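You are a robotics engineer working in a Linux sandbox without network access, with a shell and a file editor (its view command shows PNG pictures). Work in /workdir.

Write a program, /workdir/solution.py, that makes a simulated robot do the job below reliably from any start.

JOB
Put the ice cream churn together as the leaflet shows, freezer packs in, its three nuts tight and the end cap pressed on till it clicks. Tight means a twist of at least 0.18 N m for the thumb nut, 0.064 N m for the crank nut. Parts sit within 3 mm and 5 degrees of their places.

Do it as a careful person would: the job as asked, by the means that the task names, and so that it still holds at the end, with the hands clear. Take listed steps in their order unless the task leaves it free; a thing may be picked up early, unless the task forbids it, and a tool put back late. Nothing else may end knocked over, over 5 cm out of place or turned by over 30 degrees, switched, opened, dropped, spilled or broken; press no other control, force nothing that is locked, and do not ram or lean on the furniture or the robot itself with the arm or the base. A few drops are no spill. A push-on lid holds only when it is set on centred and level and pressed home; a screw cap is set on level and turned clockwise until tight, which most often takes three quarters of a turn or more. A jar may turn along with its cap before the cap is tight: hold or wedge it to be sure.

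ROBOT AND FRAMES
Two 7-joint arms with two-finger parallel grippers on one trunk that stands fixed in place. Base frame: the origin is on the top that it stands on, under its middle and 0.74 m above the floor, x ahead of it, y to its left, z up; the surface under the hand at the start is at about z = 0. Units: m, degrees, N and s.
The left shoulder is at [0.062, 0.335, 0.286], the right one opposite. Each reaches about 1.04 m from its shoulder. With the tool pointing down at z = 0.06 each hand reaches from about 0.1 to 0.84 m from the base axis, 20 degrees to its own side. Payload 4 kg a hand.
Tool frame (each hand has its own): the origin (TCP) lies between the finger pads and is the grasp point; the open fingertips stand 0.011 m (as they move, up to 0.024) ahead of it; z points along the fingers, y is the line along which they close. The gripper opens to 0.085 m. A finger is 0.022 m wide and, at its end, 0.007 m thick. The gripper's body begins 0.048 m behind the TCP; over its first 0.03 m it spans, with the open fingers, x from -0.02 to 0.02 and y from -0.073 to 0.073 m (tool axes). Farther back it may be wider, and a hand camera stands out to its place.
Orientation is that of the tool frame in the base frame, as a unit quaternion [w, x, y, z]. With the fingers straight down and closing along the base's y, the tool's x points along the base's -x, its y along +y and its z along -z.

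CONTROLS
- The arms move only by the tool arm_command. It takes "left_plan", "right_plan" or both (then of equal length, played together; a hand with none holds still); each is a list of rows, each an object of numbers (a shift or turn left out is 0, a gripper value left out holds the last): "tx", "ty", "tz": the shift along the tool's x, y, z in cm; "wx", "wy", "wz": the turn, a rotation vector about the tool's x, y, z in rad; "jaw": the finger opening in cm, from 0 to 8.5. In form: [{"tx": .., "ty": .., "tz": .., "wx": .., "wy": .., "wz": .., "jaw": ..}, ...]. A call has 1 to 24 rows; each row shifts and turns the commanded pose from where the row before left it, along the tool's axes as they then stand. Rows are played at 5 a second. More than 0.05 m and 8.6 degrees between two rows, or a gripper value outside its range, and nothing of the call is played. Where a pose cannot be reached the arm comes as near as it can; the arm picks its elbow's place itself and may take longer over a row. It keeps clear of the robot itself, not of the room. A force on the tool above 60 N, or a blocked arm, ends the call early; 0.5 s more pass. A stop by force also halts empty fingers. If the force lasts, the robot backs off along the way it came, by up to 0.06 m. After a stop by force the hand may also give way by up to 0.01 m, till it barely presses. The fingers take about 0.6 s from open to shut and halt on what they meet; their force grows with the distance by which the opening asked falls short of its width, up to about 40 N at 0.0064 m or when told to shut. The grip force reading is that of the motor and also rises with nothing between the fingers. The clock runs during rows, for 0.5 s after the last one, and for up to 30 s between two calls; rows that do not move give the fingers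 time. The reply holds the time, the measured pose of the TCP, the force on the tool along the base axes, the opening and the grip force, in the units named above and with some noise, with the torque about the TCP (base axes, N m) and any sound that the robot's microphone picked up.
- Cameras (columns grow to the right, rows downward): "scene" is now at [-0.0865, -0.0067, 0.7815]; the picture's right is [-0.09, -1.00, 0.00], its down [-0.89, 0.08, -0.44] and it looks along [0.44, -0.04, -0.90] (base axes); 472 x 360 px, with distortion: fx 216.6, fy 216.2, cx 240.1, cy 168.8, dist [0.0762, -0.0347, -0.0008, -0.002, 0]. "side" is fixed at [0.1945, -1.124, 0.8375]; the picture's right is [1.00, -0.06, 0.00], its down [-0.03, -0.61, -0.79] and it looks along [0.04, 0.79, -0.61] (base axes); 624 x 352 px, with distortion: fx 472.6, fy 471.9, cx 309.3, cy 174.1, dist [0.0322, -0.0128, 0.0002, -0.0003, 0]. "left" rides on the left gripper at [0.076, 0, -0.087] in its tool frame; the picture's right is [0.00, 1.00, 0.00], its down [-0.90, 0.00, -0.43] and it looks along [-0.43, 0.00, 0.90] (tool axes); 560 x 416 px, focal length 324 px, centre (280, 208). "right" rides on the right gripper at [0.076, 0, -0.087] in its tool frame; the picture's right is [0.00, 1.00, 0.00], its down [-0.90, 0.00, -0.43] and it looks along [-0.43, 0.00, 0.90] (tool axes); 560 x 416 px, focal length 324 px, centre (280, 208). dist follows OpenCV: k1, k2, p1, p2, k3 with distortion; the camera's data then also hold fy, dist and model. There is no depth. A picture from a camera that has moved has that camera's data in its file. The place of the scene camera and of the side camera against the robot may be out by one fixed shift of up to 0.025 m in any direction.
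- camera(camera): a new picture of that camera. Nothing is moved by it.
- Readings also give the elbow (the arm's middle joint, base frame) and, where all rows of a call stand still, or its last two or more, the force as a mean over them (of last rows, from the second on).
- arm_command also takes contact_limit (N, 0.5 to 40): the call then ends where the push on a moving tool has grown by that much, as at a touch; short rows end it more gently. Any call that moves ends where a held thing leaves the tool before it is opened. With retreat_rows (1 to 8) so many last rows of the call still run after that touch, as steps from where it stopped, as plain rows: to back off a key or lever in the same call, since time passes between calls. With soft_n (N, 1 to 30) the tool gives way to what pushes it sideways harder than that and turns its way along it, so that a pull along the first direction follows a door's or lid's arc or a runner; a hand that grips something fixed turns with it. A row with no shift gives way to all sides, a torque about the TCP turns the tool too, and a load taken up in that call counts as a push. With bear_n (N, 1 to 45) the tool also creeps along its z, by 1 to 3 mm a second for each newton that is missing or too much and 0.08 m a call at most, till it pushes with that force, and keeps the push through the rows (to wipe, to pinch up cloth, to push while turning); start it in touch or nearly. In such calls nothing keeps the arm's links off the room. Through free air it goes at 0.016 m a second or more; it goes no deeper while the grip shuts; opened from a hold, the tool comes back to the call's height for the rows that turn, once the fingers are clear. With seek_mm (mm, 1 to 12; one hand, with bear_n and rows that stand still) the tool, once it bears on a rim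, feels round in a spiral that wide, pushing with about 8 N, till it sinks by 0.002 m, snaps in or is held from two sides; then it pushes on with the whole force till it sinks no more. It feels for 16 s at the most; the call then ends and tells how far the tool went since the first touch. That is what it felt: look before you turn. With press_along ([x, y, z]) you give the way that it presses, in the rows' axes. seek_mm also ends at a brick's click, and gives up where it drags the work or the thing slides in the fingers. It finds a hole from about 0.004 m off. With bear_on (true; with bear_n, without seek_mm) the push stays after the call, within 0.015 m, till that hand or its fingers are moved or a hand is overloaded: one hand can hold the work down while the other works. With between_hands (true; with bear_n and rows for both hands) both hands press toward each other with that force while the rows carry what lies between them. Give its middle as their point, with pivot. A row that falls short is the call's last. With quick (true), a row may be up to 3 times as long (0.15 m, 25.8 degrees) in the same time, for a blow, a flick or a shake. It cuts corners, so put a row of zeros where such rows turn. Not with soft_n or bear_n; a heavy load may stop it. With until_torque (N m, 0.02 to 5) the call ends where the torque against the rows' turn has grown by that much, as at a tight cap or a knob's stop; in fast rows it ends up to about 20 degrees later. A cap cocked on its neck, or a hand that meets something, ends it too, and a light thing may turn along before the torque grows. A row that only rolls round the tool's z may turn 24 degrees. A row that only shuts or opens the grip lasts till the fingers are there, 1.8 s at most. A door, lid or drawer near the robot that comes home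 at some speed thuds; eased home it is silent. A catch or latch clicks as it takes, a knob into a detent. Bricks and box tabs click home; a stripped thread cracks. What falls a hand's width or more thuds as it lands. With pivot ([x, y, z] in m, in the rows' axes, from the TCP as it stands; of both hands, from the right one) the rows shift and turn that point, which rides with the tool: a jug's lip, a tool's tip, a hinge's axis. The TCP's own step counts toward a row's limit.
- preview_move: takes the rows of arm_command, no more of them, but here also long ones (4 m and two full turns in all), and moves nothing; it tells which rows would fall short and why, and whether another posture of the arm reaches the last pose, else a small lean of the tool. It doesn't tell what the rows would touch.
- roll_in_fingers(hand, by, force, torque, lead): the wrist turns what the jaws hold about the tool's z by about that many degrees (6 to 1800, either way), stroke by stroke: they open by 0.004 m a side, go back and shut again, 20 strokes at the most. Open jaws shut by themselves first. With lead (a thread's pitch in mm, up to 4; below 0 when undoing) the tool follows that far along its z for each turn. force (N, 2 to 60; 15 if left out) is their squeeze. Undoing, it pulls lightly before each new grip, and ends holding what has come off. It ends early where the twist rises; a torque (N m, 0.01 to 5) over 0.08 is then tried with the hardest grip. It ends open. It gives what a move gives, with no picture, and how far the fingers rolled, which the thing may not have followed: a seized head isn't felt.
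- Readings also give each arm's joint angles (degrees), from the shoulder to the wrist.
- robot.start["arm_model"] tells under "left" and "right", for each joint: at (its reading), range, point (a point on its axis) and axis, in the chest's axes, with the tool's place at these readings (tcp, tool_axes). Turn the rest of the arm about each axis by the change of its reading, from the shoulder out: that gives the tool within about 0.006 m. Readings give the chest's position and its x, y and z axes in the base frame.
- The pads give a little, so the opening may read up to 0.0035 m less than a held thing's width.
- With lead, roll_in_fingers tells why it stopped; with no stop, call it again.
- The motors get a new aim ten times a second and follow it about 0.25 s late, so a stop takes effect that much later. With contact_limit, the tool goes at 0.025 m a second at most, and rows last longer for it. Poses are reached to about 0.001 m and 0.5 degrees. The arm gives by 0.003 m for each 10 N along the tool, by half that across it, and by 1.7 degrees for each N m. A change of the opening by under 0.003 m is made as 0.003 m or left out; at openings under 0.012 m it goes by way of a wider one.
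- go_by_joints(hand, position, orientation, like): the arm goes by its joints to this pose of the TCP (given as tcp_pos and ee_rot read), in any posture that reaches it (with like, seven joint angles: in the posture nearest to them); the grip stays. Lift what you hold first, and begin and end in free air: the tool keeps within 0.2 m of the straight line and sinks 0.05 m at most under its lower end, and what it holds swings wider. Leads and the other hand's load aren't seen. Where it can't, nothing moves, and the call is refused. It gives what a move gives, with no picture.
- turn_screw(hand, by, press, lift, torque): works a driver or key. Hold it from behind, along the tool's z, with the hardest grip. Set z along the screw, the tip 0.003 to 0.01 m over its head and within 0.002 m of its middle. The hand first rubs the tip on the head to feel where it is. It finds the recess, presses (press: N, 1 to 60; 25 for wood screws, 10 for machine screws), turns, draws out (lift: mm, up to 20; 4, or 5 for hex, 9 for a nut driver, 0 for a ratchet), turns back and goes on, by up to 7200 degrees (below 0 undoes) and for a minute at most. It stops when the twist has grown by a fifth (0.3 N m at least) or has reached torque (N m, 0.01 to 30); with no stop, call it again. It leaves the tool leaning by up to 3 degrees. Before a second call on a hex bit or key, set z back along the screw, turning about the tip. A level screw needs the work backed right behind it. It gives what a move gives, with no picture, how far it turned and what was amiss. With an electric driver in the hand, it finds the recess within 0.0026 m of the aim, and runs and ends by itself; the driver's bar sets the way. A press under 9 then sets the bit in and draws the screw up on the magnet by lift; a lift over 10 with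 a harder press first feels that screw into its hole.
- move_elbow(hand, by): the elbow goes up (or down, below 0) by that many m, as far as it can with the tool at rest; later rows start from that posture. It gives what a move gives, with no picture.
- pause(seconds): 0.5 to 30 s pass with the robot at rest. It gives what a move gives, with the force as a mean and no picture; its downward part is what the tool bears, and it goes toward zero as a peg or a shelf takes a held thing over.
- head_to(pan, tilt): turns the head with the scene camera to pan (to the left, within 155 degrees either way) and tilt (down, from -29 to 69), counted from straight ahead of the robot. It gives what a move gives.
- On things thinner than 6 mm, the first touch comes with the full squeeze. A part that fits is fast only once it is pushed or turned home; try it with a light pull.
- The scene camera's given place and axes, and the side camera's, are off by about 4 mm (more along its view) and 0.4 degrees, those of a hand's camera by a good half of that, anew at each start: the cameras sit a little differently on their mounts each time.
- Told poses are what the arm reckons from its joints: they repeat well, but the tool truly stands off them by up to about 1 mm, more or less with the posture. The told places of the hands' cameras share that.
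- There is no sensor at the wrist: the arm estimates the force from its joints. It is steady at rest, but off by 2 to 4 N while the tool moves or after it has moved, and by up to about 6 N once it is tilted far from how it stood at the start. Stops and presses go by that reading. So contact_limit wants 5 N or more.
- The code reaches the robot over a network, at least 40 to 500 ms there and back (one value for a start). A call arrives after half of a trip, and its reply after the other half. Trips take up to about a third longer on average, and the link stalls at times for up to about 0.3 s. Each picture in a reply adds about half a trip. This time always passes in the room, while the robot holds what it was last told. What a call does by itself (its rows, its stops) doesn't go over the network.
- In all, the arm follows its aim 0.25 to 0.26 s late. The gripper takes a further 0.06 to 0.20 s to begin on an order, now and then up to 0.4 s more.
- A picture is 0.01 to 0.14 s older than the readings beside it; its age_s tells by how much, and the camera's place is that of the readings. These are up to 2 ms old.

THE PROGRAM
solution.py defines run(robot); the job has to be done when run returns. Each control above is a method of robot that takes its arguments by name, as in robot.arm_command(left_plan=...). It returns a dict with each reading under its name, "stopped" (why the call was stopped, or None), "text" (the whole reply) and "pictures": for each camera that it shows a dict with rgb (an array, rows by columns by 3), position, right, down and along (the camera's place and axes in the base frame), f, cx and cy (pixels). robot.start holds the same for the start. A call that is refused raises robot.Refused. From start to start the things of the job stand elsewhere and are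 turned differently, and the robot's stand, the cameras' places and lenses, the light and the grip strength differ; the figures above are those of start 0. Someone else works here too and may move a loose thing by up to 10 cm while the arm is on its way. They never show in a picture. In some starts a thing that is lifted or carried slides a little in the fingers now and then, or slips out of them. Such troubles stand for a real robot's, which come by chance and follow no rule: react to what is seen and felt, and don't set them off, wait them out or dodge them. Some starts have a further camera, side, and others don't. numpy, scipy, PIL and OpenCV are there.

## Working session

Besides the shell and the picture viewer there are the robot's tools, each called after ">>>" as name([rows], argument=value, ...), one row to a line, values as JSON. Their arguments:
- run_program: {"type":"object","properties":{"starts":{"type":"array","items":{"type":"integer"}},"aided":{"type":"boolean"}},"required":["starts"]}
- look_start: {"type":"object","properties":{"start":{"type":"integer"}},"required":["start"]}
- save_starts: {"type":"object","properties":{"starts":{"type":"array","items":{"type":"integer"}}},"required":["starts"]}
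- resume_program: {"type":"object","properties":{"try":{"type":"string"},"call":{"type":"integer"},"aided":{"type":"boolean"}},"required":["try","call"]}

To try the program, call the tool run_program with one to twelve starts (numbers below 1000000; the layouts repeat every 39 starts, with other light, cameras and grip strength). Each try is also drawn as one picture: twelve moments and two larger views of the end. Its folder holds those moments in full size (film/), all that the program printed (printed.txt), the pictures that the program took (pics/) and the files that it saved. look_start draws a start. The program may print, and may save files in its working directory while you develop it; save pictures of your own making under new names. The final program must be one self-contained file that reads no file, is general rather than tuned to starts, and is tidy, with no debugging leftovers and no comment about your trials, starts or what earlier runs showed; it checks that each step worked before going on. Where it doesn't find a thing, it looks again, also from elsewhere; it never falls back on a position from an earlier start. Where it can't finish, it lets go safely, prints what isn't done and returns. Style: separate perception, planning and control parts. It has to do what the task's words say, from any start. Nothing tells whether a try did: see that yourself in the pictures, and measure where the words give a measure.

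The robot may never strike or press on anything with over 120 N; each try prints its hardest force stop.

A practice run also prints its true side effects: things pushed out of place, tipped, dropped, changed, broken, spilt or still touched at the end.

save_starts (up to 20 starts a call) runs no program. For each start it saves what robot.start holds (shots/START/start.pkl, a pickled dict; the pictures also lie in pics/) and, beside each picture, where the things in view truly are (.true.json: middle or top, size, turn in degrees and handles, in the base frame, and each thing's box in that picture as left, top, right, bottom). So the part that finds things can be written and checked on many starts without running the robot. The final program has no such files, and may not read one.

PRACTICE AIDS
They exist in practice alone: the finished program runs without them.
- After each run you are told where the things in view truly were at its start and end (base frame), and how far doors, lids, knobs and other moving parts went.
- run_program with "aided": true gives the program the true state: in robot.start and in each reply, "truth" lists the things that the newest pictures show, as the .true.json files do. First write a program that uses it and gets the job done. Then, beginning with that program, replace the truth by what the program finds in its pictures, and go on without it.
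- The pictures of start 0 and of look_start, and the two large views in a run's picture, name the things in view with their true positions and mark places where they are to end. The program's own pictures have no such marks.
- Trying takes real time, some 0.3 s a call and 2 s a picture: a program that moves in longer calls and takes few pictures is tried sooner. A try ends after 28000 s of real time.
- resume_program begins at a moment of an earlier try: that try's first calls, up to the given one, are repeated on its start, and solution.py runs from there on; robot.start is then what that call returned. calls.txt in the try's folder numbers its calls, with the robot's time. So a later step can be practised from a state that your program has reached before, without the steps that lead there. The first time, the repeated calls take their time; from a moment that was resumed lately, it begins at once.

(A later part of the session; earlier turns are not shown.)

```bash
cd /workdir; ls; ls src; wc -l src/*.py; awk 'length>100' src/*.py; cat build.sh; ls tmp | head -50; ls runs | tail -15
```

```text
build.sh
dev
log.txt
pics
runs
shots
solution.py
src
start0
tmp
00_head.py
10_geometry.py
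20_shapes.py
25_parts.py
30_fit.py
35_mount.py
40_find.py
45_scene.py
50_kinematics.py
55_space.py
60_grasp.py
70_arm.py
75_worker.py
80_job.py
    18 src/00_head.py
   231 src/10_geometry.py
    57 src/20_shapes.py
   211 src/25_parts.py
   194 src/30_fit.py
    43 src/35_mount.py
   242 src/40_find.py
   266 src/45_scene.py
    73 src/50_kinematics.py
   184 src/55_space.py
   445 src/60_grasp.py
   183 src/70_arm.py
   266 src/75_worker.py
   380 src/80_job.py
  2793 total
#!/bin/bash
cd /workdir; cat src/*.py "$@" > solution.py
a.txt
allt.pkl
b.txt
chk.py
ends.pkl
flat.pkl
found0.pkl
found1.pkl
found12.pkl
found16.pkl
found19.pkl
found21.pkl
found24.pkl
found29.pkl
found30.pkl
found38.pkl
found4.pkl
found5.pkl
found7.pkl
found9.pkl
log.txt
m.png
m2.png
ma.txt
mb.txt
mk.txt
mock
resume.txt
scenes.pkl
scenes0.png
scenes1.png
scenes2.png
scenes3.png
src_017
src_018
src_019
src_026
src_old
023_start93
024_start93
025_start93
026_start100
026_start101
026_start104
026_start106
026_start108
026_start109
026_start110
026_start111
026_start112
026_start114
026_start115
026_start116
```

```bash
cd /workdir; cat src/80_job.py
```

```text
# ======================================================================================
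# The job
# ======================================================================================

# The leaflet's steps in their order.
SEATS = (Seat(CAN, TUB, shift(z=FLOOR), 9, 140),
         Seat(SHAFT, CAN, shift(z=5), 13, 135),
         *(Seat(PADDLE, SHAFT, shift(z=z), 180 - z, 205 - z, SQUARE, drop=93 - z, aside=35)
           for z in (18, 46, 74)),
         Seat(LID, CAN, shift(z=112), 67, 95, aside=55),
         *(Seat(PACK, TUB, sleeve @ shift(z=FLOOR), 23, 160, ACROSS) for sleeve in SLEEVES),
         Seat(BRIDGE, TUB, shift(z=149.5), 47, 80, ALONG),
         *(Seat(THUMB_NUT, TUB, stud @ shift(z=157.3), 10.7, 50, twist=0.22) for stud in STUDS),
         Seat(BUSHING, BRIDGE, shift(z=-0.3), 48, 75, aside=20),
         Seat(CRANK, SHAFT, HUB, 30, 60, SQUARE, aside=20),
         Seat(GRIP, CRANK, CRANK_PIN @ shift(z=7.7), 56, 80, aside=20),
         Seat(CRANK_NUT, CRANK, shift(z=17.5), 12.5, 63, twist=0.09),
         Seat(CAP, CRANK, CRANK_PIN @ shift(z=54), 10, 45))

# How far the things that carry others can stand off their places: slide, lift, lean and spin.
PLAY = {TUB: (3 * MM, 0.01 * MM, 0.01, 2), CAN: (1.5 * MM, 0.01 * MM, 0.01, 0.01),
        SHAFT: (1.5 * MM, 0.01 * MM, 0.01, 5), BRIDGE: (1.5 * MM, 0.01 * MM, 0.01, 2),
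        CRANK: (1.2 * MM, 0.3 * MM, 1, 5)}


class Job(Worker):
    """The assembly of the churn."""

    def __init__(self, robot):
        super().__init__(robot)
        self.churn = []

    def built(self, kind):
        return next(thing for thing in self.churn if thing.kind is kind)

    def loose(self, kind):
        return [thing for thing in self.scene.all_of(kind) if thing not in self.churn]

    def prepared(self, seat):
        """A seat bound to its carrier, with the arms and the turns that can serve it."""
        seat = replace(seat, parent=self.built(seat.carrier))
        if seat.kind is SHAFT:
            costs = self.planner.crank_costs(seat.pose @ metres(HUB), seat.yaws)
            seat.yaws = tuple(min(costs, key=costs.get) + yaw for yaw in SQUARE)
        if seat.kind is CRANK:
            costs = self.planner.crank_costs(seat.pose, seat.yaws)
            seat.yaws = tuple(yaw for yaw in costs if costs[yaw] <= min(costs.values()) + 3)
        if seat.kind is CRANK_NUT:
            holds = [self.planner.steadying(arm, seat.parent.pose) for arm in self.arms]
            best = cheapest(holds)
            seat.arms = tuple(arm for arm, hold in zip(self.arms, holds)
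                              if hold and hold.cost < best.cost + 4)
        seat.arms = self.planner.finishers(seat)
        if not seat.arms:
            raise Trouble(f"the place of the {seat.kind.name} is out of reach")
        return seat

    def move_with(self, thing, pose):
        """Give a part of the churn a new pose; all that rides on it moves along."""
        motion = pose @ np.linalg.inv(thing.pose)
        riders = [part for part, seat in zip(self.churn[1:], SEATS)
                  if thing.kind is TUB or seat.carrier is thing.kind is CRANK]
        for part in [thing, *riders]:
            part.pose = motion @ part.pose

    def foreground(self, arm, view):
        """What may hide the churn in a view of a hand: its load and the other hand."""
        other = self.other(arm)
        bodies = [(gripper_shape(round(2 * other.opening / MM)), other.pose)]
        if arm.load:
            bodies.append((arm.load.thing.kind.shape, view.tool @ arm.load.in_hand))
        return bodies

    def refit(self, arm, view, thing, spread, pose=None):
        """Fit a part of the churn to a view of a hand, starting from its own or a given pose."""
        blockers = [part.body for part in self.churn if part is not thing]
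        return fit_shape(thing.kind.shape, thing.pose if pose is None else pose, [view], spread,
                         blockers + self.foreground(arm, view))

    def track(self, arm, view, thing):
        """Measure a part of the churn; returns whether it was seen. The crank may have swung."""
        spread = freedom(*PLAY[thing.kind])
        fit = self.refit(arm, view, thing, spread)
        if thing.kind is CRANK and fit.support < 0.55:
            fit = clearest(self.refit(arm, view, thing, spread, thing.pose @ turn("z", yaw))
                           for yaw in range(0, 360, 10))
        seen = fit.support > 0.55 and fit.count > 25
        if seen:
            self.move_with(thing, fit.pose)
        return seen

    def track_whole(self, arm, view):
        """Measure the churn as one body that may have been dragged; returns whether it was seen."""
        tub, whole = self.churn[0], Group([thing.body for thing in self.churn])
        fit = clearest(fit_shape(whole, shift(x, y) @ tub.pose, [view], 2 * freedom(*PLAY[TUB]),
                                 self.foreground(arm, view))
                       for x, y in itertools.product(np.linspace(-0.024, 0.024, 5), repeat=2))
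        seen = fit.support > 0.45 and fit.count > 50
        if seen:
            self.move_with(tub, fit.pose)
        return seen

    def track_churn(self, arm, view):
        """Measure the tub and the parts that carry others; returns those that were seen."""
        tub, *carriers = [thing for thing in self.churn if thing.kind in PLAY]
        seen = [tub] * (self.track(arm, view, tub) or self.track_whole(arm, view))
        return seen + [thing for thing in carriers if self.track(arm, view, thing)]

    def find_tub_again(self, arm):
        """The tub has been moved: look for it from above."""
        tub = self.churn[0]
        views = self.overlook(arm, tub.pose[:3, 3])
        known, self.scene.things = self.scene.things, [
            thing for thing in self.scene.things if thing not in self.churn]
        found = self.scene.find(TUB, views, tub.middle, 0.25)
        self.scene.things = known
        if found and found.score > Scene.SURE:
            flip = 180 * (found.pose[:3, 0] @ tub.pose[:3, 0] < 0)
            self.move_with(tub, found.pose @ turn("z", flip))

    def hover(self, arm, seat, goal):
        """Bring the part in a hand over its seat, and measure both from there."""
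        tool = raised(seat.nearest(goal), seat.goals.rise) @ inverse(arm.load.in_hand)
        spot = shift(*-seat.aside * MM * unit(tool[:3, 0] * [1, 1, 0])) @ tool
        if arm.kinematics.solve(spot) is None or self.planner.route(arm, spot) is None:
            spot = tool
        with self.on_trial(arm, raised(tool, -seat.goals.rise)):
            self.travel(arm, spot)
        view = self.look(arm)
        self.check_load(arm, view)
        return bool({self.churn[0], seat.parent} & set(self.track_churn(arm, view)))

    @staticmethod
    def over_seat(arm, seat, height):
        """The pose of the tool that holds its part at a height over the place of release."""
        return raised(seat.nearest(arm.part), height) @ inverse(arm.load.in_hand)

    @staticmethod
    def shortfall(arm, seat):
        return arm.part[2, 3] - seat.nearest(arm.part)[2, 3]

    def lower(self, arm, seat):
        """Lower the part in a hand till it touches; returns whether it got to where it should."""
        entry = (seat.entry - seat.drop) * MM
        stages = [(entry + 0.012, 0.005), (entry + 0.003, 0.003),
                  (min(entry, 0.012) - 0.004, 0.004), (0 if seat.drop else -0.007, 0.002)]
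        touched = any(arm.feel(self.over_seat(arm, seat, height), pace) for height, pace in stages
                      if height < self.shortfall(arm, seat))
        if seat.twist:
            return touched and self.shortfall(arm, seat) < 10 * MM
        return arm.heard_click or self.shortfall(arm, seat) < 2.5 * MM

    def insert(self, arm, seat, goal):
        """Bring the part in a hand into its seat; one that catches is measured anew and felt in."""
        for seek in (0, 0, 2) if seat.twist else (0, 3, 6):
            if not self.hover(arm, seat, goal):
                self.find_tub_again(arm)
                continue
            goal = seat.nearest(arm.part)
            arm.glide(self.over_seat(arm, seat, seat.goals.rise))
            if self.lower(arm, seat):
                return
            short = self.shortfall(arm, seat)
            if seat.kind is CRANK and short < 0.014:
                arm.rock(9)
            elif seek and short > 0:
                arm.press(9, seek_mm=seek)
            if self.shortfall(arm, seat) < short - 0.5 * MM and self.lower(arm, seat):
                return
            arm.feel(raised(arm.pose, seat.goals.rise - self.shortfall(arm, seat)))
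        raise Trouble(f"the {seat.kind.name} does not go into its place")

    def measure(self, arm, seat, thing, lift):
        """Fit a part that has been let go at its seat, or within about lift of its height."""
        view = self.look(arm)
        self.track_churn(arm, view)
        spread = freedom(1.5 * MM, lift, 2, 2 if thing.kind.turns else 0.01)
        fit = self.refit(arm, view, thing, spread, seat.place(thing.pose))
        absent = seat.fastened and colour_share(thing.kind, fit.pose, view) < 0.15
        return replace(fit, support=0) if absent or seat.height(fit.pose) < -5 * MM else fit

    def has_dropped_in(self, arm, seat):
        """Whether a part that has just slipped out of a hand has fallen into its seat."""
        thing = arm.lost
        if np.linalg.norm((thing.pose - seat.pose)[:2, 3]) > 0.008:
            return False
        arm.feel(raised(arm.pose, max(0.05 - seat.height(thing.pose), 0.02)))
        arm.set_jaw(0.05)
        fit = self.measure(arm, seat, thing, 4 * MM)
        if fit.support < 0.58 or seat.height(fit.pose) > (9.5 if seat.fastened else 3.5) * MM:
            return False
        thing.pose, arm.lost = fit.pose, None
        self.scene.things.append(thing)
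        return True

    @staticmethod
    def plumb(arm, point):
        """The hand's pose made upright and brought to a point."""
        return make_pose((levelled(arm.pose @ OVER) @ OVER)[:3, :3], point)

    def recentre(self, arm, seat, nut, height):
        """Set the open fingers round a nut again, which may have dragged the tub along."""
        hold = nut.kind.holds[0]
        if arm.opening < hold.width * MM:
            self.scene.things.remove(nut)
            arm.lost = nut
            if not self.has_dropped_in(arm, seat):
                raise Trouble(f"the {nut.kind.name} has fallen off")
        elif not self.track_whole(arm, self.look(arm)):
            return
        nut.pose = raised(seat.pose, height)
        tool = self.plumb(arm, nut.pose[:3, 3] + grasp_pose(hold, 0, 0)[2, 3] * UP)
        if arm.pose[2, 3] > tool[2, 3] + 0.015:
            arm.glide(raised(tool, 0.025), jaw=(hold.width + 12) * MM)
        arm.feel(tool)

    def screw(self, arm, seat, nut):
        """Turn a nut down its thread till it is tight; one that jams is backed off."""
        start, turned, jams = seat.height(nut.pose), 0, 0
        for _ in range(12):
            rolled, tight = arm.roll(540, seat.twist)
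            turned += rolled
            down = turned / 360 * THREAD > 0.8 * THREAD_LENGTH
            jams = (jams + 1) * (tight and not down)
            if jams == 2:
                turned, jams = max(turned + arm.roll(-400, 2 * seat.twist)[0], 0), 0
            self.recentre(arm, seat, nut, max(start - turned / 360 * THREAD, 0) * (not down))
            if tight and down:
                arm.roll(60, 1.35 * seat.twist)
                return
        raise Failure(f"the {nut.kind.name} does not get tight")

    @contextmanager
    def crank_held(self, arm):
        """The crank would turn along with its nut, so the other hand forks its grip."""
        for attempt in range(3):
            hold = self.planner.steadying(arm, self.built(CRANK).pose)
            if hold is None:
                raise Trouble("the crank cannot be held")
            try:
                with self.on_trial(hold.arm, hold.tool):
                    hold.arm.set_jaw(hold.opening)
                    self.travel(hold.arm, hold.standoff)
                    self.close_on(hold)
                break
            except Trouble:
                if attempt == 2:
                    raise
        hold.arm.set_jaw(hold.arm.opening + 3.2 * MM)
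        try:
            yield
        finally:
            hold.arm.set_jaw(hold.opening)
            hold.arm.glide(hold.standoff)

    def start_thread(self, arm):
        """Make the nut in a hand take hold before the fingers first open."""
        before = arm.pose
        arm.twist_on()
        self.let_go(arm, arm.part)
        arm.glide(raised(before, arm.pose[2, 3] - before[2, 3]))

    def tighten(self, arm, seat, nut):
        """Make a nut tight that has been set on its thread."""
        if arm.load:
            self.check_load(arm, self.look(arm))
            if max(tilt_of(arm.part), 180 - tilt_of(arm.pose)) > 6:
                arm.feel(raised(arm.pose, 0.04))
                raise Trouble(f"the {nut.kind.name} sits askew")
        with self.crank_held(arm) if seat.kind is CRANK_NUT else nullcontext():
            if arm.load:
                self.start_thread(arm)
            else:
                self.recentre(arm, seat, nut, seat.height(nut.pose))
            try:
                self.screw(arm, seat, nut)
            except Trouble as trouble:
                raise trouble if arm.lost else Failure(trouble)

    def snap_on(self, arm, seat, cap):
        """Press the cap onto its pin till it clicks: in the fingers first, then with their tips."""
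        if arm.load:
            if not arm.heard_click:
                arm.press(20)
            self.let_go(arm, seat.pose)
        for force in (30, 45, 45):
            if arm.heard_click:
                return
            self.scene.things.remove(cap)
            arm.lost = cap
            if not self.has_dropped_in(arm, seat):
                raise Trouble("the end cap has fallen off")
            top = cap.pose[:3, 3] + (cap.kind.shape.high[2] + fingertip(0)) * UP
            arm.glide(self.plumb(arm, top + 0.02 * UP), jaw=0)
            arm.feel(self.plumb(arm, top - 0.008 * UP), 0.002)
            arm.press(force)
            arm.glide(raised(arm.pose, 0.02))
        if not arm.heard_click:
            raise Failure("the end cap does not click")

    def install(self, seat):
        """Fetch a part, fit it, fasten it, draw the hand back and look at the result."""
        if not self.loose(seat.kind):
            self.search(seat.kind)
        arm, goal = self.fetch(self.loose(seat.kind), seat)
        thing, arm.heard_click = arm.load.thing, False
        try:
            self.insert(arm, seat, goal)
        except Trouble:
            if not (arm.lost and self.has_dropped_in(arm, seat)):
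                raise
        if seat.twist:
            self.tighten(arm, seat, thing)
        elif seat.kind is CAP:
            self.snap_on(arm, seat, thing)
        elif arm.load:
            if seat.kind is LID:
                arm.press(20)
            self.let_go(arm, seat.place(arm.part))
        self.churn.append(thing)
        arm.glide(raised(arm.pose, 0.05))
        self.confirm(arm, seat, thing)

    def confirm(self, arm, seat, thing):
        """A part that is seen to stand off its seat counts as loose again."""
        fit = self.measure(arm, seat, thing, 3 * MM)
        seen = fit.support > 0.65 and fit.count > 60
        if seen and not seat.fastened and seat.height(fit.pose) > 4 * MM:
            thing.pose = fit.pose
            self.churn.remove(thing)
            raise Trouble(f"the {thing.kind.name} is not down in its place")

    def persist(self, action, attempts):
        """Try an action, and after trouble put things in order and try again."""
        for attempt in range(attempts):
            try:
                self.recover()
                return action()
            except Trouble:
                if attempt == attempts - 1:
                    raise

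    def begin(self):
        self.take_stock()
        if not self.scene.all_of(TUB):
            raise Trouble("the tub is nowhere to be seen")
        self.churn = self.scene.all_of(TUB)

    def install_next(self, count):
        """Fit the next part, unless the churn already has count parts."""
        if len(self.churn) < count:
            self.install(self.prepared(SEATS[len(self.churn) - 1]))

    def assemble(self):
        if not self.churn:
            self.persist(self.begin, 2)
        while len(self.churn) <= len(SEATS):
            self.persist(partial(self.install_next, len(self.churn) + 1), 8)

    def withdraw(self):
        """Put down what is held and take both hands away."""
        for arm in self.arms:
            arm.lost = None
        for arm in self.arms:
            self.persist(lambda: self.park(arm), 3)


def run(robot):
    job = Job(robot)
    try:
        job.assemble()
    except Exception as trouble:
        undone = [seat.kind.name for seat in SEATS[max(len(job.churn) - 1, 0):]]
        print(f"Stopped, because {trouble}. Not fitted: {', '.join(undone)}.")
    try:
        job.withdraw()
    except Trouble as trouble:
        print(f"The hands are not clear, because {trouble}.")
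```

```bash
cd /workdir; cat src/70_arm.py src/75_worker.py; cat dev/trace.py
```

```text
# ======================================================================================
# Control: moves of one arm
# ======================================================================================

class Trouble(Exception):
    """A step did not go as planned."""


class Refusal(Trouble):
    """The robot did not take a move on."""


class Failure(Exception):
    """A step went wrong in a way that another try would not mend."""


def poses_between(start, target, pace):
    """Even steps from one pose to another."""
    angle = np.degrees(np.linalg.norm(step_of(inverse(start) @ target)[3:]))
    count = int(max(gap(start, target) / pace, angle / 8)) + 1
    return [blend(start, target, (index + 1) / count) for index in range(count)]


def row_of(start, target):
    step = step_of(inverse(start) @ target) * [100, 100, 100, 1, 1, 1]
    return dict(zip(("tx", "ty", "tz", "wx", "wy", "wz"), step.tolist()))


@dataclass
class Load:
    """A thing in a hand, with its pose in the tool frame."""

    thing: Thing
    hold: Hold
    in_hand: np.ndarray


class Arm:
    """An arm with its hand and its camera."""

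    GIVE = 0.3 * MM

    def __init__(self, robot, side):
        self.robot, self.side, self.readings = robot, side, robot.start
        self.sign = 1 if side == "left" else -1
        self.kinematics = Kinematics(robot.start["arm_model"][side], robot.start["chest position"])
        self.camera = HandCamera(robot.start["pictures"][side], self.pose, self.opening)
        self.parking = shift(0.24, 0.66 * self.sign, 0.38) @ pointing(62 * self.sign)
        self.parking_joints = self.kinematics.solve(self.parking)
        self.load, self.lost, self.heard_click = None, None, False

    @property
    def pose(self):
        w, x, y, z = self.readings[self.side + "_ee_rot"]
        return make_pose(Rotation.from_quat([x, y, z, w]).as_matrix(),
                         self.readings[self.side + "_tcp_pos"])

    @property
    def joints(self):
        return np.array(self.readings[self.side + "_joint angles"])

    @property
    def opening(self):
        return self.readings[self.side + "_width"]

    @property
    def burden(self):
        return self.load and (self.load.thing.kind, self.load.in_hand)

    @property
    def part(self):
        """The pose of the part in the hand."""
        return self.pose @ self.load.in_hand

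    def hulls(self, joints=None):
        return self.kinematics.hulls(self.joints if joints is None else joints, self.opening)

    def look(self):
        reply = self.robot.camera(camera=self.side)
        self.listen(reply)
        return self.camera.view(reply["pictures"][self.side], self.opening)

    def listen(self, reply):
        self.heard_click |= any(sound in reply.get("text", "") for sound in ("snap", "click"))

    def call(self, control, **arguments):
        """Use a control of the robot and keep its readings; returns why it stopped, or None."""
        try:
            self.readings = control(**arguments)
        except self.robot.Refused as refusal:
            raise Refusal(f"the {self.side} arm refused a move: {refusal}") from refusal
        self.listen(self.readings)
        stopped = self.readings["stopped"]
        if self.load and ("left the tool" in (stopped or "")
                          or self.opening < (self.load.hold.width - 3.2) * MM):
            self.load.thing.pose = self.part
            self.lost, self.load = self.load.thing, None
            raise Trouble(f"the {self.lost.kind.name} slipped out of the fingers")
        return stopped

    def play(self, rows, **options):
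        """Play rows of any number; returns why they were stopped, or None."""
        for first in range(0, len(rows), 24):
            plan = {self.side + "_plan": rows[first:first + 24]}
            if stopped := self.call(self.robot.arm_command, **plan, **options):
                return stopped
        return None

    def _line(self, target, pace):
        """Rows for a straight move that eases into its end."""
        poses = [self.pose, *poses_between(self.pose, target, pace)]
        if gap(*poses[-2:]) > 0.012:
            poses[-1:] = [blend(*poses[-2:], share) for share in (0.6, 0.9, 1)]
        return [row_of(a, b) for a, b in zip(poses, poses[1:])]

    def glide(self, target, jaw=None):
        """Move on a straight line through free air."""
        rows = self._line(target, 0.03)
        if jaw is not None:
            rows[0]["jaw"] = jaw * 100
        if stopped := self.play(rows):
            raise Trouble(f"the {self.side} arm was stopped: {stopped}")

    def feel(self, target, pace=0.005):
        """Move gently toward a pose; returns whether something was touched."""
        return bool(self.play(self._line(target, pace), contact_limit=7))

    def set_jaw(self, opening):
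        self.play([{"jaw": float(np.clip(opening * 100, 0, 8.5))}])

    def follow(self, path):
        """Lead the tool through poses, as far as the preview allows; returns why it stopped."""
        poses = [self.pose]
        for pose in path:
            poses += poses_between(poses[-1], pose, 0.03)
        rows = [row_of(a, b) for a, b in zip(poses, poses[1:])]
        for first in range(0, len(rows), 24):
            piece = rows[first:first + 24]
            if "fall short" in self.robot.preview_move(**{self.side + "_plan": piece})["text"]:
                raise Refusal(f"the {self.side} arm cannot follow its way")
            if stopped := self.play(piece):
                return stopped
        return None

    def swing_to(self, joints):
        """Move by the joints to a posture, or else lead the tool along the same curve."""
        path = [self.kinematics.forward(step)[2] for step in joint_path(self.joints, joints)[1:]]
        x, y, z, w = Rotation.from_matrix(path[-1][:3, :3]).as_quat().tolist()
        try:
            stopped = self.call(self.robot.go_by_joints, hand=self.side, like=joints.tolist(),
                                position=path[-1][:3, 3].tolist(), orientation=[w, x, y, z])
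        except Refusal:
            stopped = self.follow(path)
        if stopped or gap(self.pose, path[-1]) > 0.02:
            raise Trouble(f"the {self.side} arm was stopped: {stopped or 'it fell short'}")

    def press(self, force, rows=None, **options):
        """Push straight down with a force, and take most of it off again."""
        down = (-self.pose[2, :3]).tolist()
        self.play(rows or [{"tz": 0}] * 10, bear_n=force, press_along=down, **options)
        self.play(self._line(raised(self.pose, 0.8 * self.GIVE * force), 0.003))

    def rock(self, force):
        """Push the part in the hand down while leaning it a little to all sides."""
        rows = [{axis: sign * 0.025} for axis in ("wy", "wx", "wy")
                for sign in (1, 1, -1, -1, -1, -1, 1, 1)]
        self.press(force, rows, pivot=self.load.in_hand[:3, 3].tolist())

    def twist_on(self):
        """Turn the nut in the hand back and then half a turn on, under a light push."""
        step = -0.14 * self.load.in_hand[:3, 2]
        rows = [dict(zip(("wx", "wy", "wz"), (sign * step).tolist()))
                for sign in [-1] * 11 + [1] * 22]
        self.press(5, rows, pivot=self.load.in_hand[:3, 3].tolist())

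    def roll(self, degrees, torque):
        """Turn a nut between the fingers; returns the degrees and whether it got that tight."""
        stopped = self.call(self.robot.roll_in_fingers, hand=self.side, by=degrees, force=15,
                            torque=torque, lead=float(np.sign(degrees) * THREAD / MM))
        rolled = np.copysign(self.readings.get("fingers rolled", degrees), degrees)
        return rolled, "torque asked for" in (stopped or "")


# ======================================================================================
# Control: looking, travelling, gripping and putting down
# ======================================================================================

# Where a hand's camera stands for a survey: x, y toward the arm's own side, and the pitch.
STATIONS = ((0.23, 0.10, 15), (0.42, 0.10, 20), (0.44, 0.33, 20), (0.28, 0.30, 5),
            (0.37, 0.53, 18), (0.17, 0.55, 8))
FURTHER_STATIONS = ((0.15, 0.02, 12), (0.33, -0.02, 15), (0.50, 0.22, 15), (0.33, 0.20, 5),
                    (0.47, 0.48, 15), (0.27, 0.46, 0), (0.28, 0.68, 15), (0.08, 0.60, 5))


class Worker:
    """Both arms at the table, with what they know of it."""

    def __init__(self, robot):
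        self.arms = [Arm(robot, side) for side in ("left", "right")]
        self.scene = Scene()
        self.planner = Planner(self.scene, self.arms)
        self.other = self.planner.other

    def look(self, arm):
        view = arm.look()
        view.tint = arm.camera.tint
        view.robot = [*MAST, *arm.hulls()[:2], *self.other(arm).hulls(),
                      *hulls_of(*gripper_bodies(view)[0])]
        if arm.load:
            view.robot += hulls_of(arm.load.thing.kind.shape, view.tool @ arm.load.in_hand)
        return view

    def cross(self, arm, target, least):
        """Rise and swing over a target; returns False if that has to be planned anew."""
        route = self.planner.route(arm, target, least)
        if route is None:
            raise Trouble(f"the {arm.side} arm has no free way")
        start, stops = route
        rise = (arm.kinematics.forward(start)[2] - arm.kinematics.forward(arm.joints)[2])[2, 3]
        if rise > 0.002:
            arm.glide(raised(arm.pose, rise))
        try:
            for planned, joints in zip([start, *stops], stops):
                if abs(arm.joints - planned).max() > 25:
                    return False
                arm.swing_to(joints)
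        except Refusal:
            return False
        return True

    def travel(self, arm, target):
        """Bring the tool to a pose in free air, over whatever is in the way."""
        if not any(self.cross(arm, target, least) for least in (0, 0.03, 0, 0)):
            raise Trouble(f"the {arm.side} arm finds no way")
        if gap(target, arm.pose) > 0.003:
            arm.glide(target)
        if gap(target, arm.pose) > 0.01:
            raise Trouble(f"the {arm.side} arm fell short")

    def park(self, arm):
        if gap(arm.pose, arm.parking) > 0.03:
            self.travel(arm, arm.parking)

    def view_from(self, arm, x, y, pitch, height=0.46):
        """A picture with the hand's camera over a point, or None if it cannot get there."""
        axes = pointing(bearing(np.array([x, y]) - arm.kinematics.shoulder[:2]), pitch)
        target = shift(*([x, y, height] - apply(axes, arm.camera.mount[:3, 3]))) @ axes
        if self.planner.route(arm, target) is None:
            return None
        self.travel(arm, target)
        if arm.opening < 0.08 and not arm.load:
            arm.set_jaw(0.085)
        return self.look(arm)

    def survey(self, stations):
        """Pictures of the whole table from above, taken by one hand after the other."""
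        views = []
        for arm in self.arms:
            self.park(self.other(arm))
            own = [view for x, y, pitch in stations[::arm.sign]
                   if (view := self.view_from(arm, x, y * arm.sign, pitch))]
            if arm.camera.tint is None:
                arm.camera.tint = table_tint(own)
            for view in own:
                view.tint = arm.camera.tint
            views += own
        return views

    def overlook(self, arm, point):
        """Pictures of the surroundings of a point, from above and from several sides."""
        views = []
        for angle in range(0, 360, 90):
            x, y, _ = point + 0.09 * heading_vector(angle)
            if view := self.view_from(arm, x, y, 18, 0.42):
                views.append(view)
        return views

    def take_stock(self):
        """Find the table and all things on it."""
        views = self.survey(STATIONS)
        self.scene.outline_table(views)
        self.scene.stock(views)
        if any(len(self.scene.all_of(kind)) < kind.count for kind in SEARCH_ORDER):
            self.scene.stock(views + self.survey(FURTHER_STATIONS))

    def search(self, kind, arm=None, near=None):
        """Look for a missing thing: round a point if one is given, and then everywhere."""
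        if arm and (views := self.overlook(arm, near)):
            thing = self.scene.find(kind, views, near, 0.25)
            if thing and thing.score >= Scene.SURE:
                self.scene.things.append(thing)
                return
        views = []
        for stations, least in ((STATIONS, 0.6), (FURTHER_STATIONS, Scene.LIKELY)):
            views += self.survey(stations)
            thing = self.scene.find(kind, views)
            if thing and thing.score >= least:
                self.scene.things.append(thing)
                return
        raise Trouble(f"the {kind.name} is nowhere to be seen")

    def side_view(self, arm, thing):
        """A picture of a thing from another direction than the hand now sees it."""
        space = self.planner.space(arm, posture=self.other(arm).joints)
        start = arm.pose
        for angle, axis in itertools.product((25, -25, 15, -15), "xy"):
            pivot = make_pose(start[:3, :3], thing.middle)
            pose = pivot @ turn(axis, angle) @ inverse(pivot) @ raised(start, 0.03)
            path = [arm.kinematics.solve(blend(start, pose, share)) for share in (0.3, 0.6, 1)]
            if all(joints is not None for joints in path) and space.passable(
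                    arm.kinematics, path, arm.opening, None, 0.012):
                arm.glide(pose)
                view = self.look(arm)
                arm.glide(start)
                return [view]
        return []

    def inspect(self, arm, thing):
        """Measure a thing from close by; one that is not there counts as lost."""
        views, before = [self.look(arm)], thing.pose
        seen = self.scene.update(thing, views)
        plain = tilt_of(thing.pose) < 1 and self.scene.is_level(
            thing.middle, np.hypot(*thing.kind.shape.high[:2]) + 0.004)
        if not seen or not (plain or gap(before, thing.pose) < 1.5 * MM):
            views += self.side_view(arm, thing)
            thing.pose = before if tilt_of(before) > 10 else thing.pose
            seen = self.scene.update(thing, views)
        if not seen:
            self.scene.things.remove(thing)
            self.scene.ghosts.append(thing)
            arm.lost = thing
            raise Trouble(f"the {thing.kind.name} is not where it was")

    def approach(self, things, seat):
        """Bring a hand over one of some things and check it from there; returns the transfer."""
        steady = 0
        for attempt in range(6):
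            transfer = self.planner.transfer(things, seat)
            if transfer is None:
                raise Trouble(f"the {seat.kind.name} cannot be gripped where it lies")
            pick, arm, things = transfer.pick, transfer.pick.arm, [transfer.thing]
            step = step_of(inverse(arm.pose) @ pick.standoff)
            if attempt and np.linalg.norm(step[:3]) < 0.02 and np.linalg.norm(step[3:]) < 0.6:
                return transfer
            self.park(self.other(arm))
            if abs(arm.opening - pick.opening) > 0.02:
                arm.set_jaw(pick.opening)
            with self.on_trial(arm, pick.tool):
                self.travel(arm, pick.standoff)
            if steady == 2:
                return transfer
            before = transfer.thing.middle
            self.inspect(arm, transfer.thing)
            steady = (steady + 1) * (np.linalg.norm(transfer.thing.middle - before) < 3 * MM)
        raise Trouble(f"the {seat.kind.name} is hard to make out")

    @contextmanager
    def on_trial(self, arm, tool):
        """A pose of the tool that leads to trouble is avoided afterwards."""
        try:
            yield
        except Trouble:
            if not arm.lost:
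                self.planner.avoid(arm, tool)
            raise

    def close_on(self, pick):
        """Move in from the standoff and shut the fingers; backs out if the part is not met."""
        arm = pick.arm
        arm.glide(pick.standoff, jaw=pick.opening)
        if not arm.feel(pick.tool @ shift(z=-0.015)):
            arm.feel(pick.tool, 0.003)
        if gap(arm.pose, pick.tool) < 2.5 * MM:
            arm.set_jaw(0)
            if abs(arm.opening / MM + 0.4 - pick.hold.width) < 2.5:
                return
            arm.set_jaw(pick.opening)
        arm.glide(pick.standoff)
        raise Trouble(f"the {arm.side} hand missed its grip")

    def grip(self, thing, pick):
        arm = pick.arm
        with self.on_trial(arm, pick.tool):
            self.close_on(pick)
        in_hand = inverse(arm.pose) @ pick.part
        off_centre = apply(in_hand, np.array(pick.hold.point) * MM)[1]
        arm.load = Load(thing, pick.hold, shift(y=-off_centre) @ in_hand)
        self.scene.things.remove(thing)

    def check_load(self, arm, view):
        """Measure how a part sits in the hand; one that has swung far needs a new plan."""
        load = arm.load
        near = [thing.body for thing in self.scene.things if gap(thing.pose, view.tool) < 0.3]
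        believed = view.tool @ load.in_hand
        fit = fit_in_hand(load.thing.kind, load.hold, believed, view, near)
        load.in_hand = inverse(view.tool) @ fit.pose
        if tilt_of(inverse(believed) @ fit.pose) > 20:
            raise Trouble(f"the {load.thing.kind.name} sits askew in the hand")
        return fit

    def let_go(self, arm, pose):
        """Open the fingers on a part that is then at a pose."""
        load, arm.load = arm.load, None
        load.thing.pose = pose
        self.scene.things.append(load.thing)
        arm.set_jaw((load.hold.width + 7) * MM)

    def put_down(self, arm, goal):
        """Set the part in a hand down on the table."""
        with self.on_trial(arm, goal @ inverse(arm.load.in_hand)):
            self.travel(arm, raised(goal, 0.04) @ inverse(arm.load.in_hand))
        self.check_load(arm, self.look(arm))
        tool = goal @ inverse(arm.load.in_hand)
        if not arm.feel(raised(tool, 0.008)):
            arm.feel(raised(tool, -4 * MM), 0.002)
        if arm.pose[2, 3] - tool[2, 3] > 5 * MM:
            self.planner.avoid(arm, tool)
            raise Trouble("something is in the way on the table")
        shape = arm.load.thing.kind.shape
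        top = apply(goal, shape.corners)[:, 2].max()
        self.let_go(arm, self.scene.settle(shape, goal))
        rise = self.planner.headroom(arm, top + 0.045 - arm.pose[2, 3])
        arm.glide(raised(arm.pose, max(rise, 0.05)))

    def fetch(self, things, seat):
        """Take one of some things so that it can go to a seat; returns the arm and the goal."""
        for _ in range(5):
            transfer = self.approach(things, seat)
            self.grip(transfer.thing, transfer.pick)
            if transfer.goals.final:
                return transfer.pick.arm, transfer.goal
            self.put_down(transfer.pick.arm, transfer.goal)
            things = [transfer.thing]
        raise Trouble(f"the {seat.kind.name} could not be stood up")

    def recover(self):
        """After trouble: put down what is held, and look for what was lost."""
        for arm in self.arms:
            if arm.load:
                goal = self.planner.spot_for_load(arm)
                if goal is None:
                    raise Trouble(f"there is no room for the {arm.load.thing.kind.name}")
                self.put_down(arm, goal)
            if arm.lost:
                lost, arm.lost = arm.lost, None
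                arm.feel(raised(arm.pose, self.planner.headroom(arm, 0.08)))
                self.search(lost.kind, arm, lost.middle * [1, 1, 0])


# ---- development tracing
import pickle, os, time, traceback, resource, re
np.set_printoptions(precision=2, suppress=True, linewidth=200)
LOG = open('log.txt', 'w'); CALLS = [0]; NV = [0]; T0 = time.time(); SIM = [0]; START = [None]; EVENTS = []
def fmt(a):
    if isinstance(a, (float, np.floating)): return f'{a:.3g}'
    if isinstance(a, np.ndarray): return '[' + ' '.join(f'{x:.1f}' for x in a.ravel()) + ']'
    if isinstance(a, (tuple, list)): return '(' + ' '.join(map(fmt, a)) + ')'
    return str(a)
def note(*a): print(*map(fmt, a), file=LOG, flush=True)
def delta(a, b):
    """b against a: mm in the base frame and degrees"""
    return fmt((b[:3, 3] - a[:3, 3]) / MM) + fmt(np.degrees(Rotation.from_matrix(b[:3, :3] @ a[:3, :3].T).as_rotvec()))
class Traced:
    def __init__(s, r): s._r = r; s.start = r.start; s.Refused = r.Refused
    def __getattr__(s, n):
        f = getattr(s._r, n)
        def g(**k):
            CALLS[0] += 1
            try: r = f(**k)
            except s.Refused as e: note('  REFUSED', n, e); raise
            SIM[0] = r.get('time', SIM[0])
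            extra = [l for l in r.get('text', '').split('\n') if l and not l.startswith(('stops so far', 'hardest press', 'left_', 'right_', 'time', 'chest', 'head', 'left joints', 'right joints'))]
            side = k.get('hand') or ('left' if 'left_plan' in k else 'right')
            if n == 'preview_move': note('  preview', '|'.join(extra)[:200])
            elif n != 'camera' and (r.get('stopped') or extra) and not (n[0] == 'r' and len(extra) == 2 and k['by'] == 540):
                txt = '|'.join(extra); st = r.get('stopped')
                if st and st in txt: st = ''
                note('  #', CALLS[0], n[:4], side[0], {a: b for a, b in k.items() if 'plan' not in a and a not in ('position', 'orientation', 'like', 'press_along', 'hand')}, 'F', np.array(r[side + '_wrist_force']), st or '', txt[:500])
            return r
        return g
def wrapm(cls, name):
    def deco(f):
        old = getattr(cls, name); setattr(cls, name, lambda self, *a, **k: f(old, self, *a, **k))
    return deco
@wrapm(Worker, 'look')
def _(old, self, arm):
    v = old(self, arm); NV[0] += 1
    pickle.dump(dict(v.__dict__, side=arm.side, things=[(t.kind.name, t.pose) for t in self.scene.things], call=CALLS[0],
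                     load=arm.load and (arm.load.thing.kind.name, arm.load.in_hand, arm.load.hold.point)), open(f'v{NV[0]:03d}.pkl', 'wb'))
    return v
@wrapm(Scene, 'stock')
def _(old, self, views):
    old(self, views); note('stock', *[f'{t.kind.name}:{t.score:.2f}' + (f'/{tilt_of(t.pose):.0f}deg' if tilt_of(t.pose) > 2 else '') for t in self.things])
@wrapm(Scene, 'update')
def _(old, self, thing, views, *a):
    before = thing.pose; r = old(self, thing, views, *a); note('  update', f'v{NV[0]}', thing.kind.name, r, delta(before, thing.pose), 'tilt', tilt_of(thing.pose), 'score', thing.score); return r
@wrapm(Planner, 'transfer')
def _(old, self, things, seat):
    t0 = time.process_time(); t = old(self, things, seat)
    note('  plan', *([t.pick.arm.side, t.thing.middle / MM, 'pitch', t.pick.pitch, 'hold', t.thing.kind.holds.index(t.pick.hold), 'cost', t.cost, 'final' if t.goals.final else f'to {fmt(t.goal[:3, 3] / MM)} tilt {tilt_of(t.goal):.0f}'] if t else ['NONE']), f'{time.process_time() - t0:.1f}s'); return t
@wrapm(Worker, 'grip')
def _(old, self, thing, pick):
    old(self, thing, pick); note('  grip', CALLS[0], 'w', pick.arm.opening / MM, delta(pick.tool, pick.arm.pose))
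@wrapm(Worker, 'check_load')
def _(old, self, arm, view):
    before = arm.load.in_hand; f = old(self, arm, view); m = shift(*np.array(arm.load.hold.point) * MM)
    note('  inhand', f'v{NV[0]}', delta(before @ m, arm.load.in_hand @ m), 'sup', f.support, f.count); return f
@wrapm(Job, 'refit')
def _(old, self, arm, view, thing, spread, pose=None):
    f = old(self, arm, view, thing, spread, pose)
    if pose is None: note('    refit', f'v{NV[0]}', thing.kind.name, delta(thing.pose, f.pose), 'sup', f.support, f.count)
    return f
@wrapm(Job, 'measure')
def _(old, self, arm, seat, thing, lift):
    f = old(self, arm, seat, thing, lift); note('  measure', f'v{NV[0]}', thing.kind.name, delta(seat.place(thing.pose), f.pose), 'sup', f.support, f.count); return f
@wrapm(Job, 'lower')
def _(old, self, arm, seat):
    r = old(self, arm, seat); note('  lower', bool(r), 'short', self.shortfall(arm, seat) / MM, delta(seat.nearest(arm.part), arm.part)); return r
@wrapm(Arm, 'roll')
def _(old, self, *a):
    before = self.pose; r = old(self, *a); note('  roll', r, 'fingers rolled' in self.readings, delta(before, self.pose), 'z', self.pose[2, 3] / MM, 't', SIM[0]); return r
@wrapm(Arm, 'swing_to')
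def _(old, self, joints):
    try: old(self, joints)
    except Trouble: note('  swing', self.side, self.joints, joints); raise
@wrapm(Arm, 'press')
def _(old, self, force, *a, **k):
    before = self.pose; r = old(self, force, *a, **k); note("  press", force, self.heard_click, delta(before, self.pose), np.array(self.readings[self.side + "_wrist_force"])); return r
@wrapm(Worker, 'close_on')
def _(old, self, pick):
    try: old(self, pick)
    finally: note('  close', pick.arm.side, 'w', pick.arm.opening / MM)
@wrapm(Worker, 'search')
def _(old, self, kind, *a, **k):
    old(self, kind, *a, **k); t = self.scene.things[-1]; note('  found', f'v{NV[0]}', t.kind.name, t.middle / MM, 'tilt', tilt_of(t.pose), t.score)
_init = Exception.__init__
def _trouble(self, *a):
    _init(self, *a); note('  TROUBLE', CALLS[0], f'v{NV[0]}', *a); EVENTS.append(str(a[0]))
Trouble.__init__ = Failure.__init__ = _trouble
@wrapm(Job, 'prepared')
def _(old, job, seat):
    note('== step', len(job.churn), seat.kind.name, 'call', CALLS[0], f't {SIM[0]:.0f} real {time.time() - T0:.0f} rss', resource.getrusage(0).ru_maxrss // 1024)
    st = dict(things=[(t.kind.name, t.pose, t.score) for t in job.scene.things], churn=[job.scene.things.index(t) for t in job.churn], clutter=job.scene.clutter, table=job.scene.table,
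              arms=[dict(kin=a.kinematics.__dict__, cam=a.camera.__dict__, readings={k: v for k, v in a.readings.items() if k not in ('pictures',)}) for a in job.arms], call=CALLS[0], start=START[0])
    name = f'state{len(job.churn):02d}'
    while os.path.exists(name + '.pkl'): name += 'r'
    pickle.dump(st, open(name + '.pkl', 'wb'))
    return old(job, seat)
_job_init = Job.__init__
def _make(job, robot):
    if not (robot.start.get('time', 0) > 0 or 'arm_model' not in robot.start):
        START[0] = dict(robot.start, pictures={k: v for k, v in robot.start['pictures'].items() if k in ('left', 'right')}); return _job_init(job, robot)
    st = pickle.load(open(open('/workdir/tmp/resume.txt').read().strip(), 'rb')); K = {k.name: k for k in SEARCH_ORDER}
    robot.start = START[0] = st['start']; _job_init(job, robot)
    job.scene.things += [Thing(K[n], p, s) for n, p, s in st['things']]; job.churn = [job.scene.things[i] for i in st['churn']]
    job.scene.clutter, job.scene.table = st['clutter'], st['table']
    for a, d in zip(job.arms, st['arms']): a.camera.__dict__.update(d['cam']); a.readings = d['readings']
    CALLS[0] = st['call']
Job.__init__ = _make
_run = run
def run(robot):
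    try: _run(Traced(robot))
    except Exception as e:
        note(traceback.format_exc()); print('CRASH', repr(e))
    note('== end', CALLS[0], f't {SIM[0]:.0f} real {time.time() - T0:.0f} rss', resource.getrusage(0).ru_maxrss // 1024); print(len(EVENTS), 'troubles')
@wrapm(Job, 'assemble')
def _(old, self):
    try: old(self)
    except (Trouble, Failure): raise
    except Exception: note(traceback.format_exc()); raise
```

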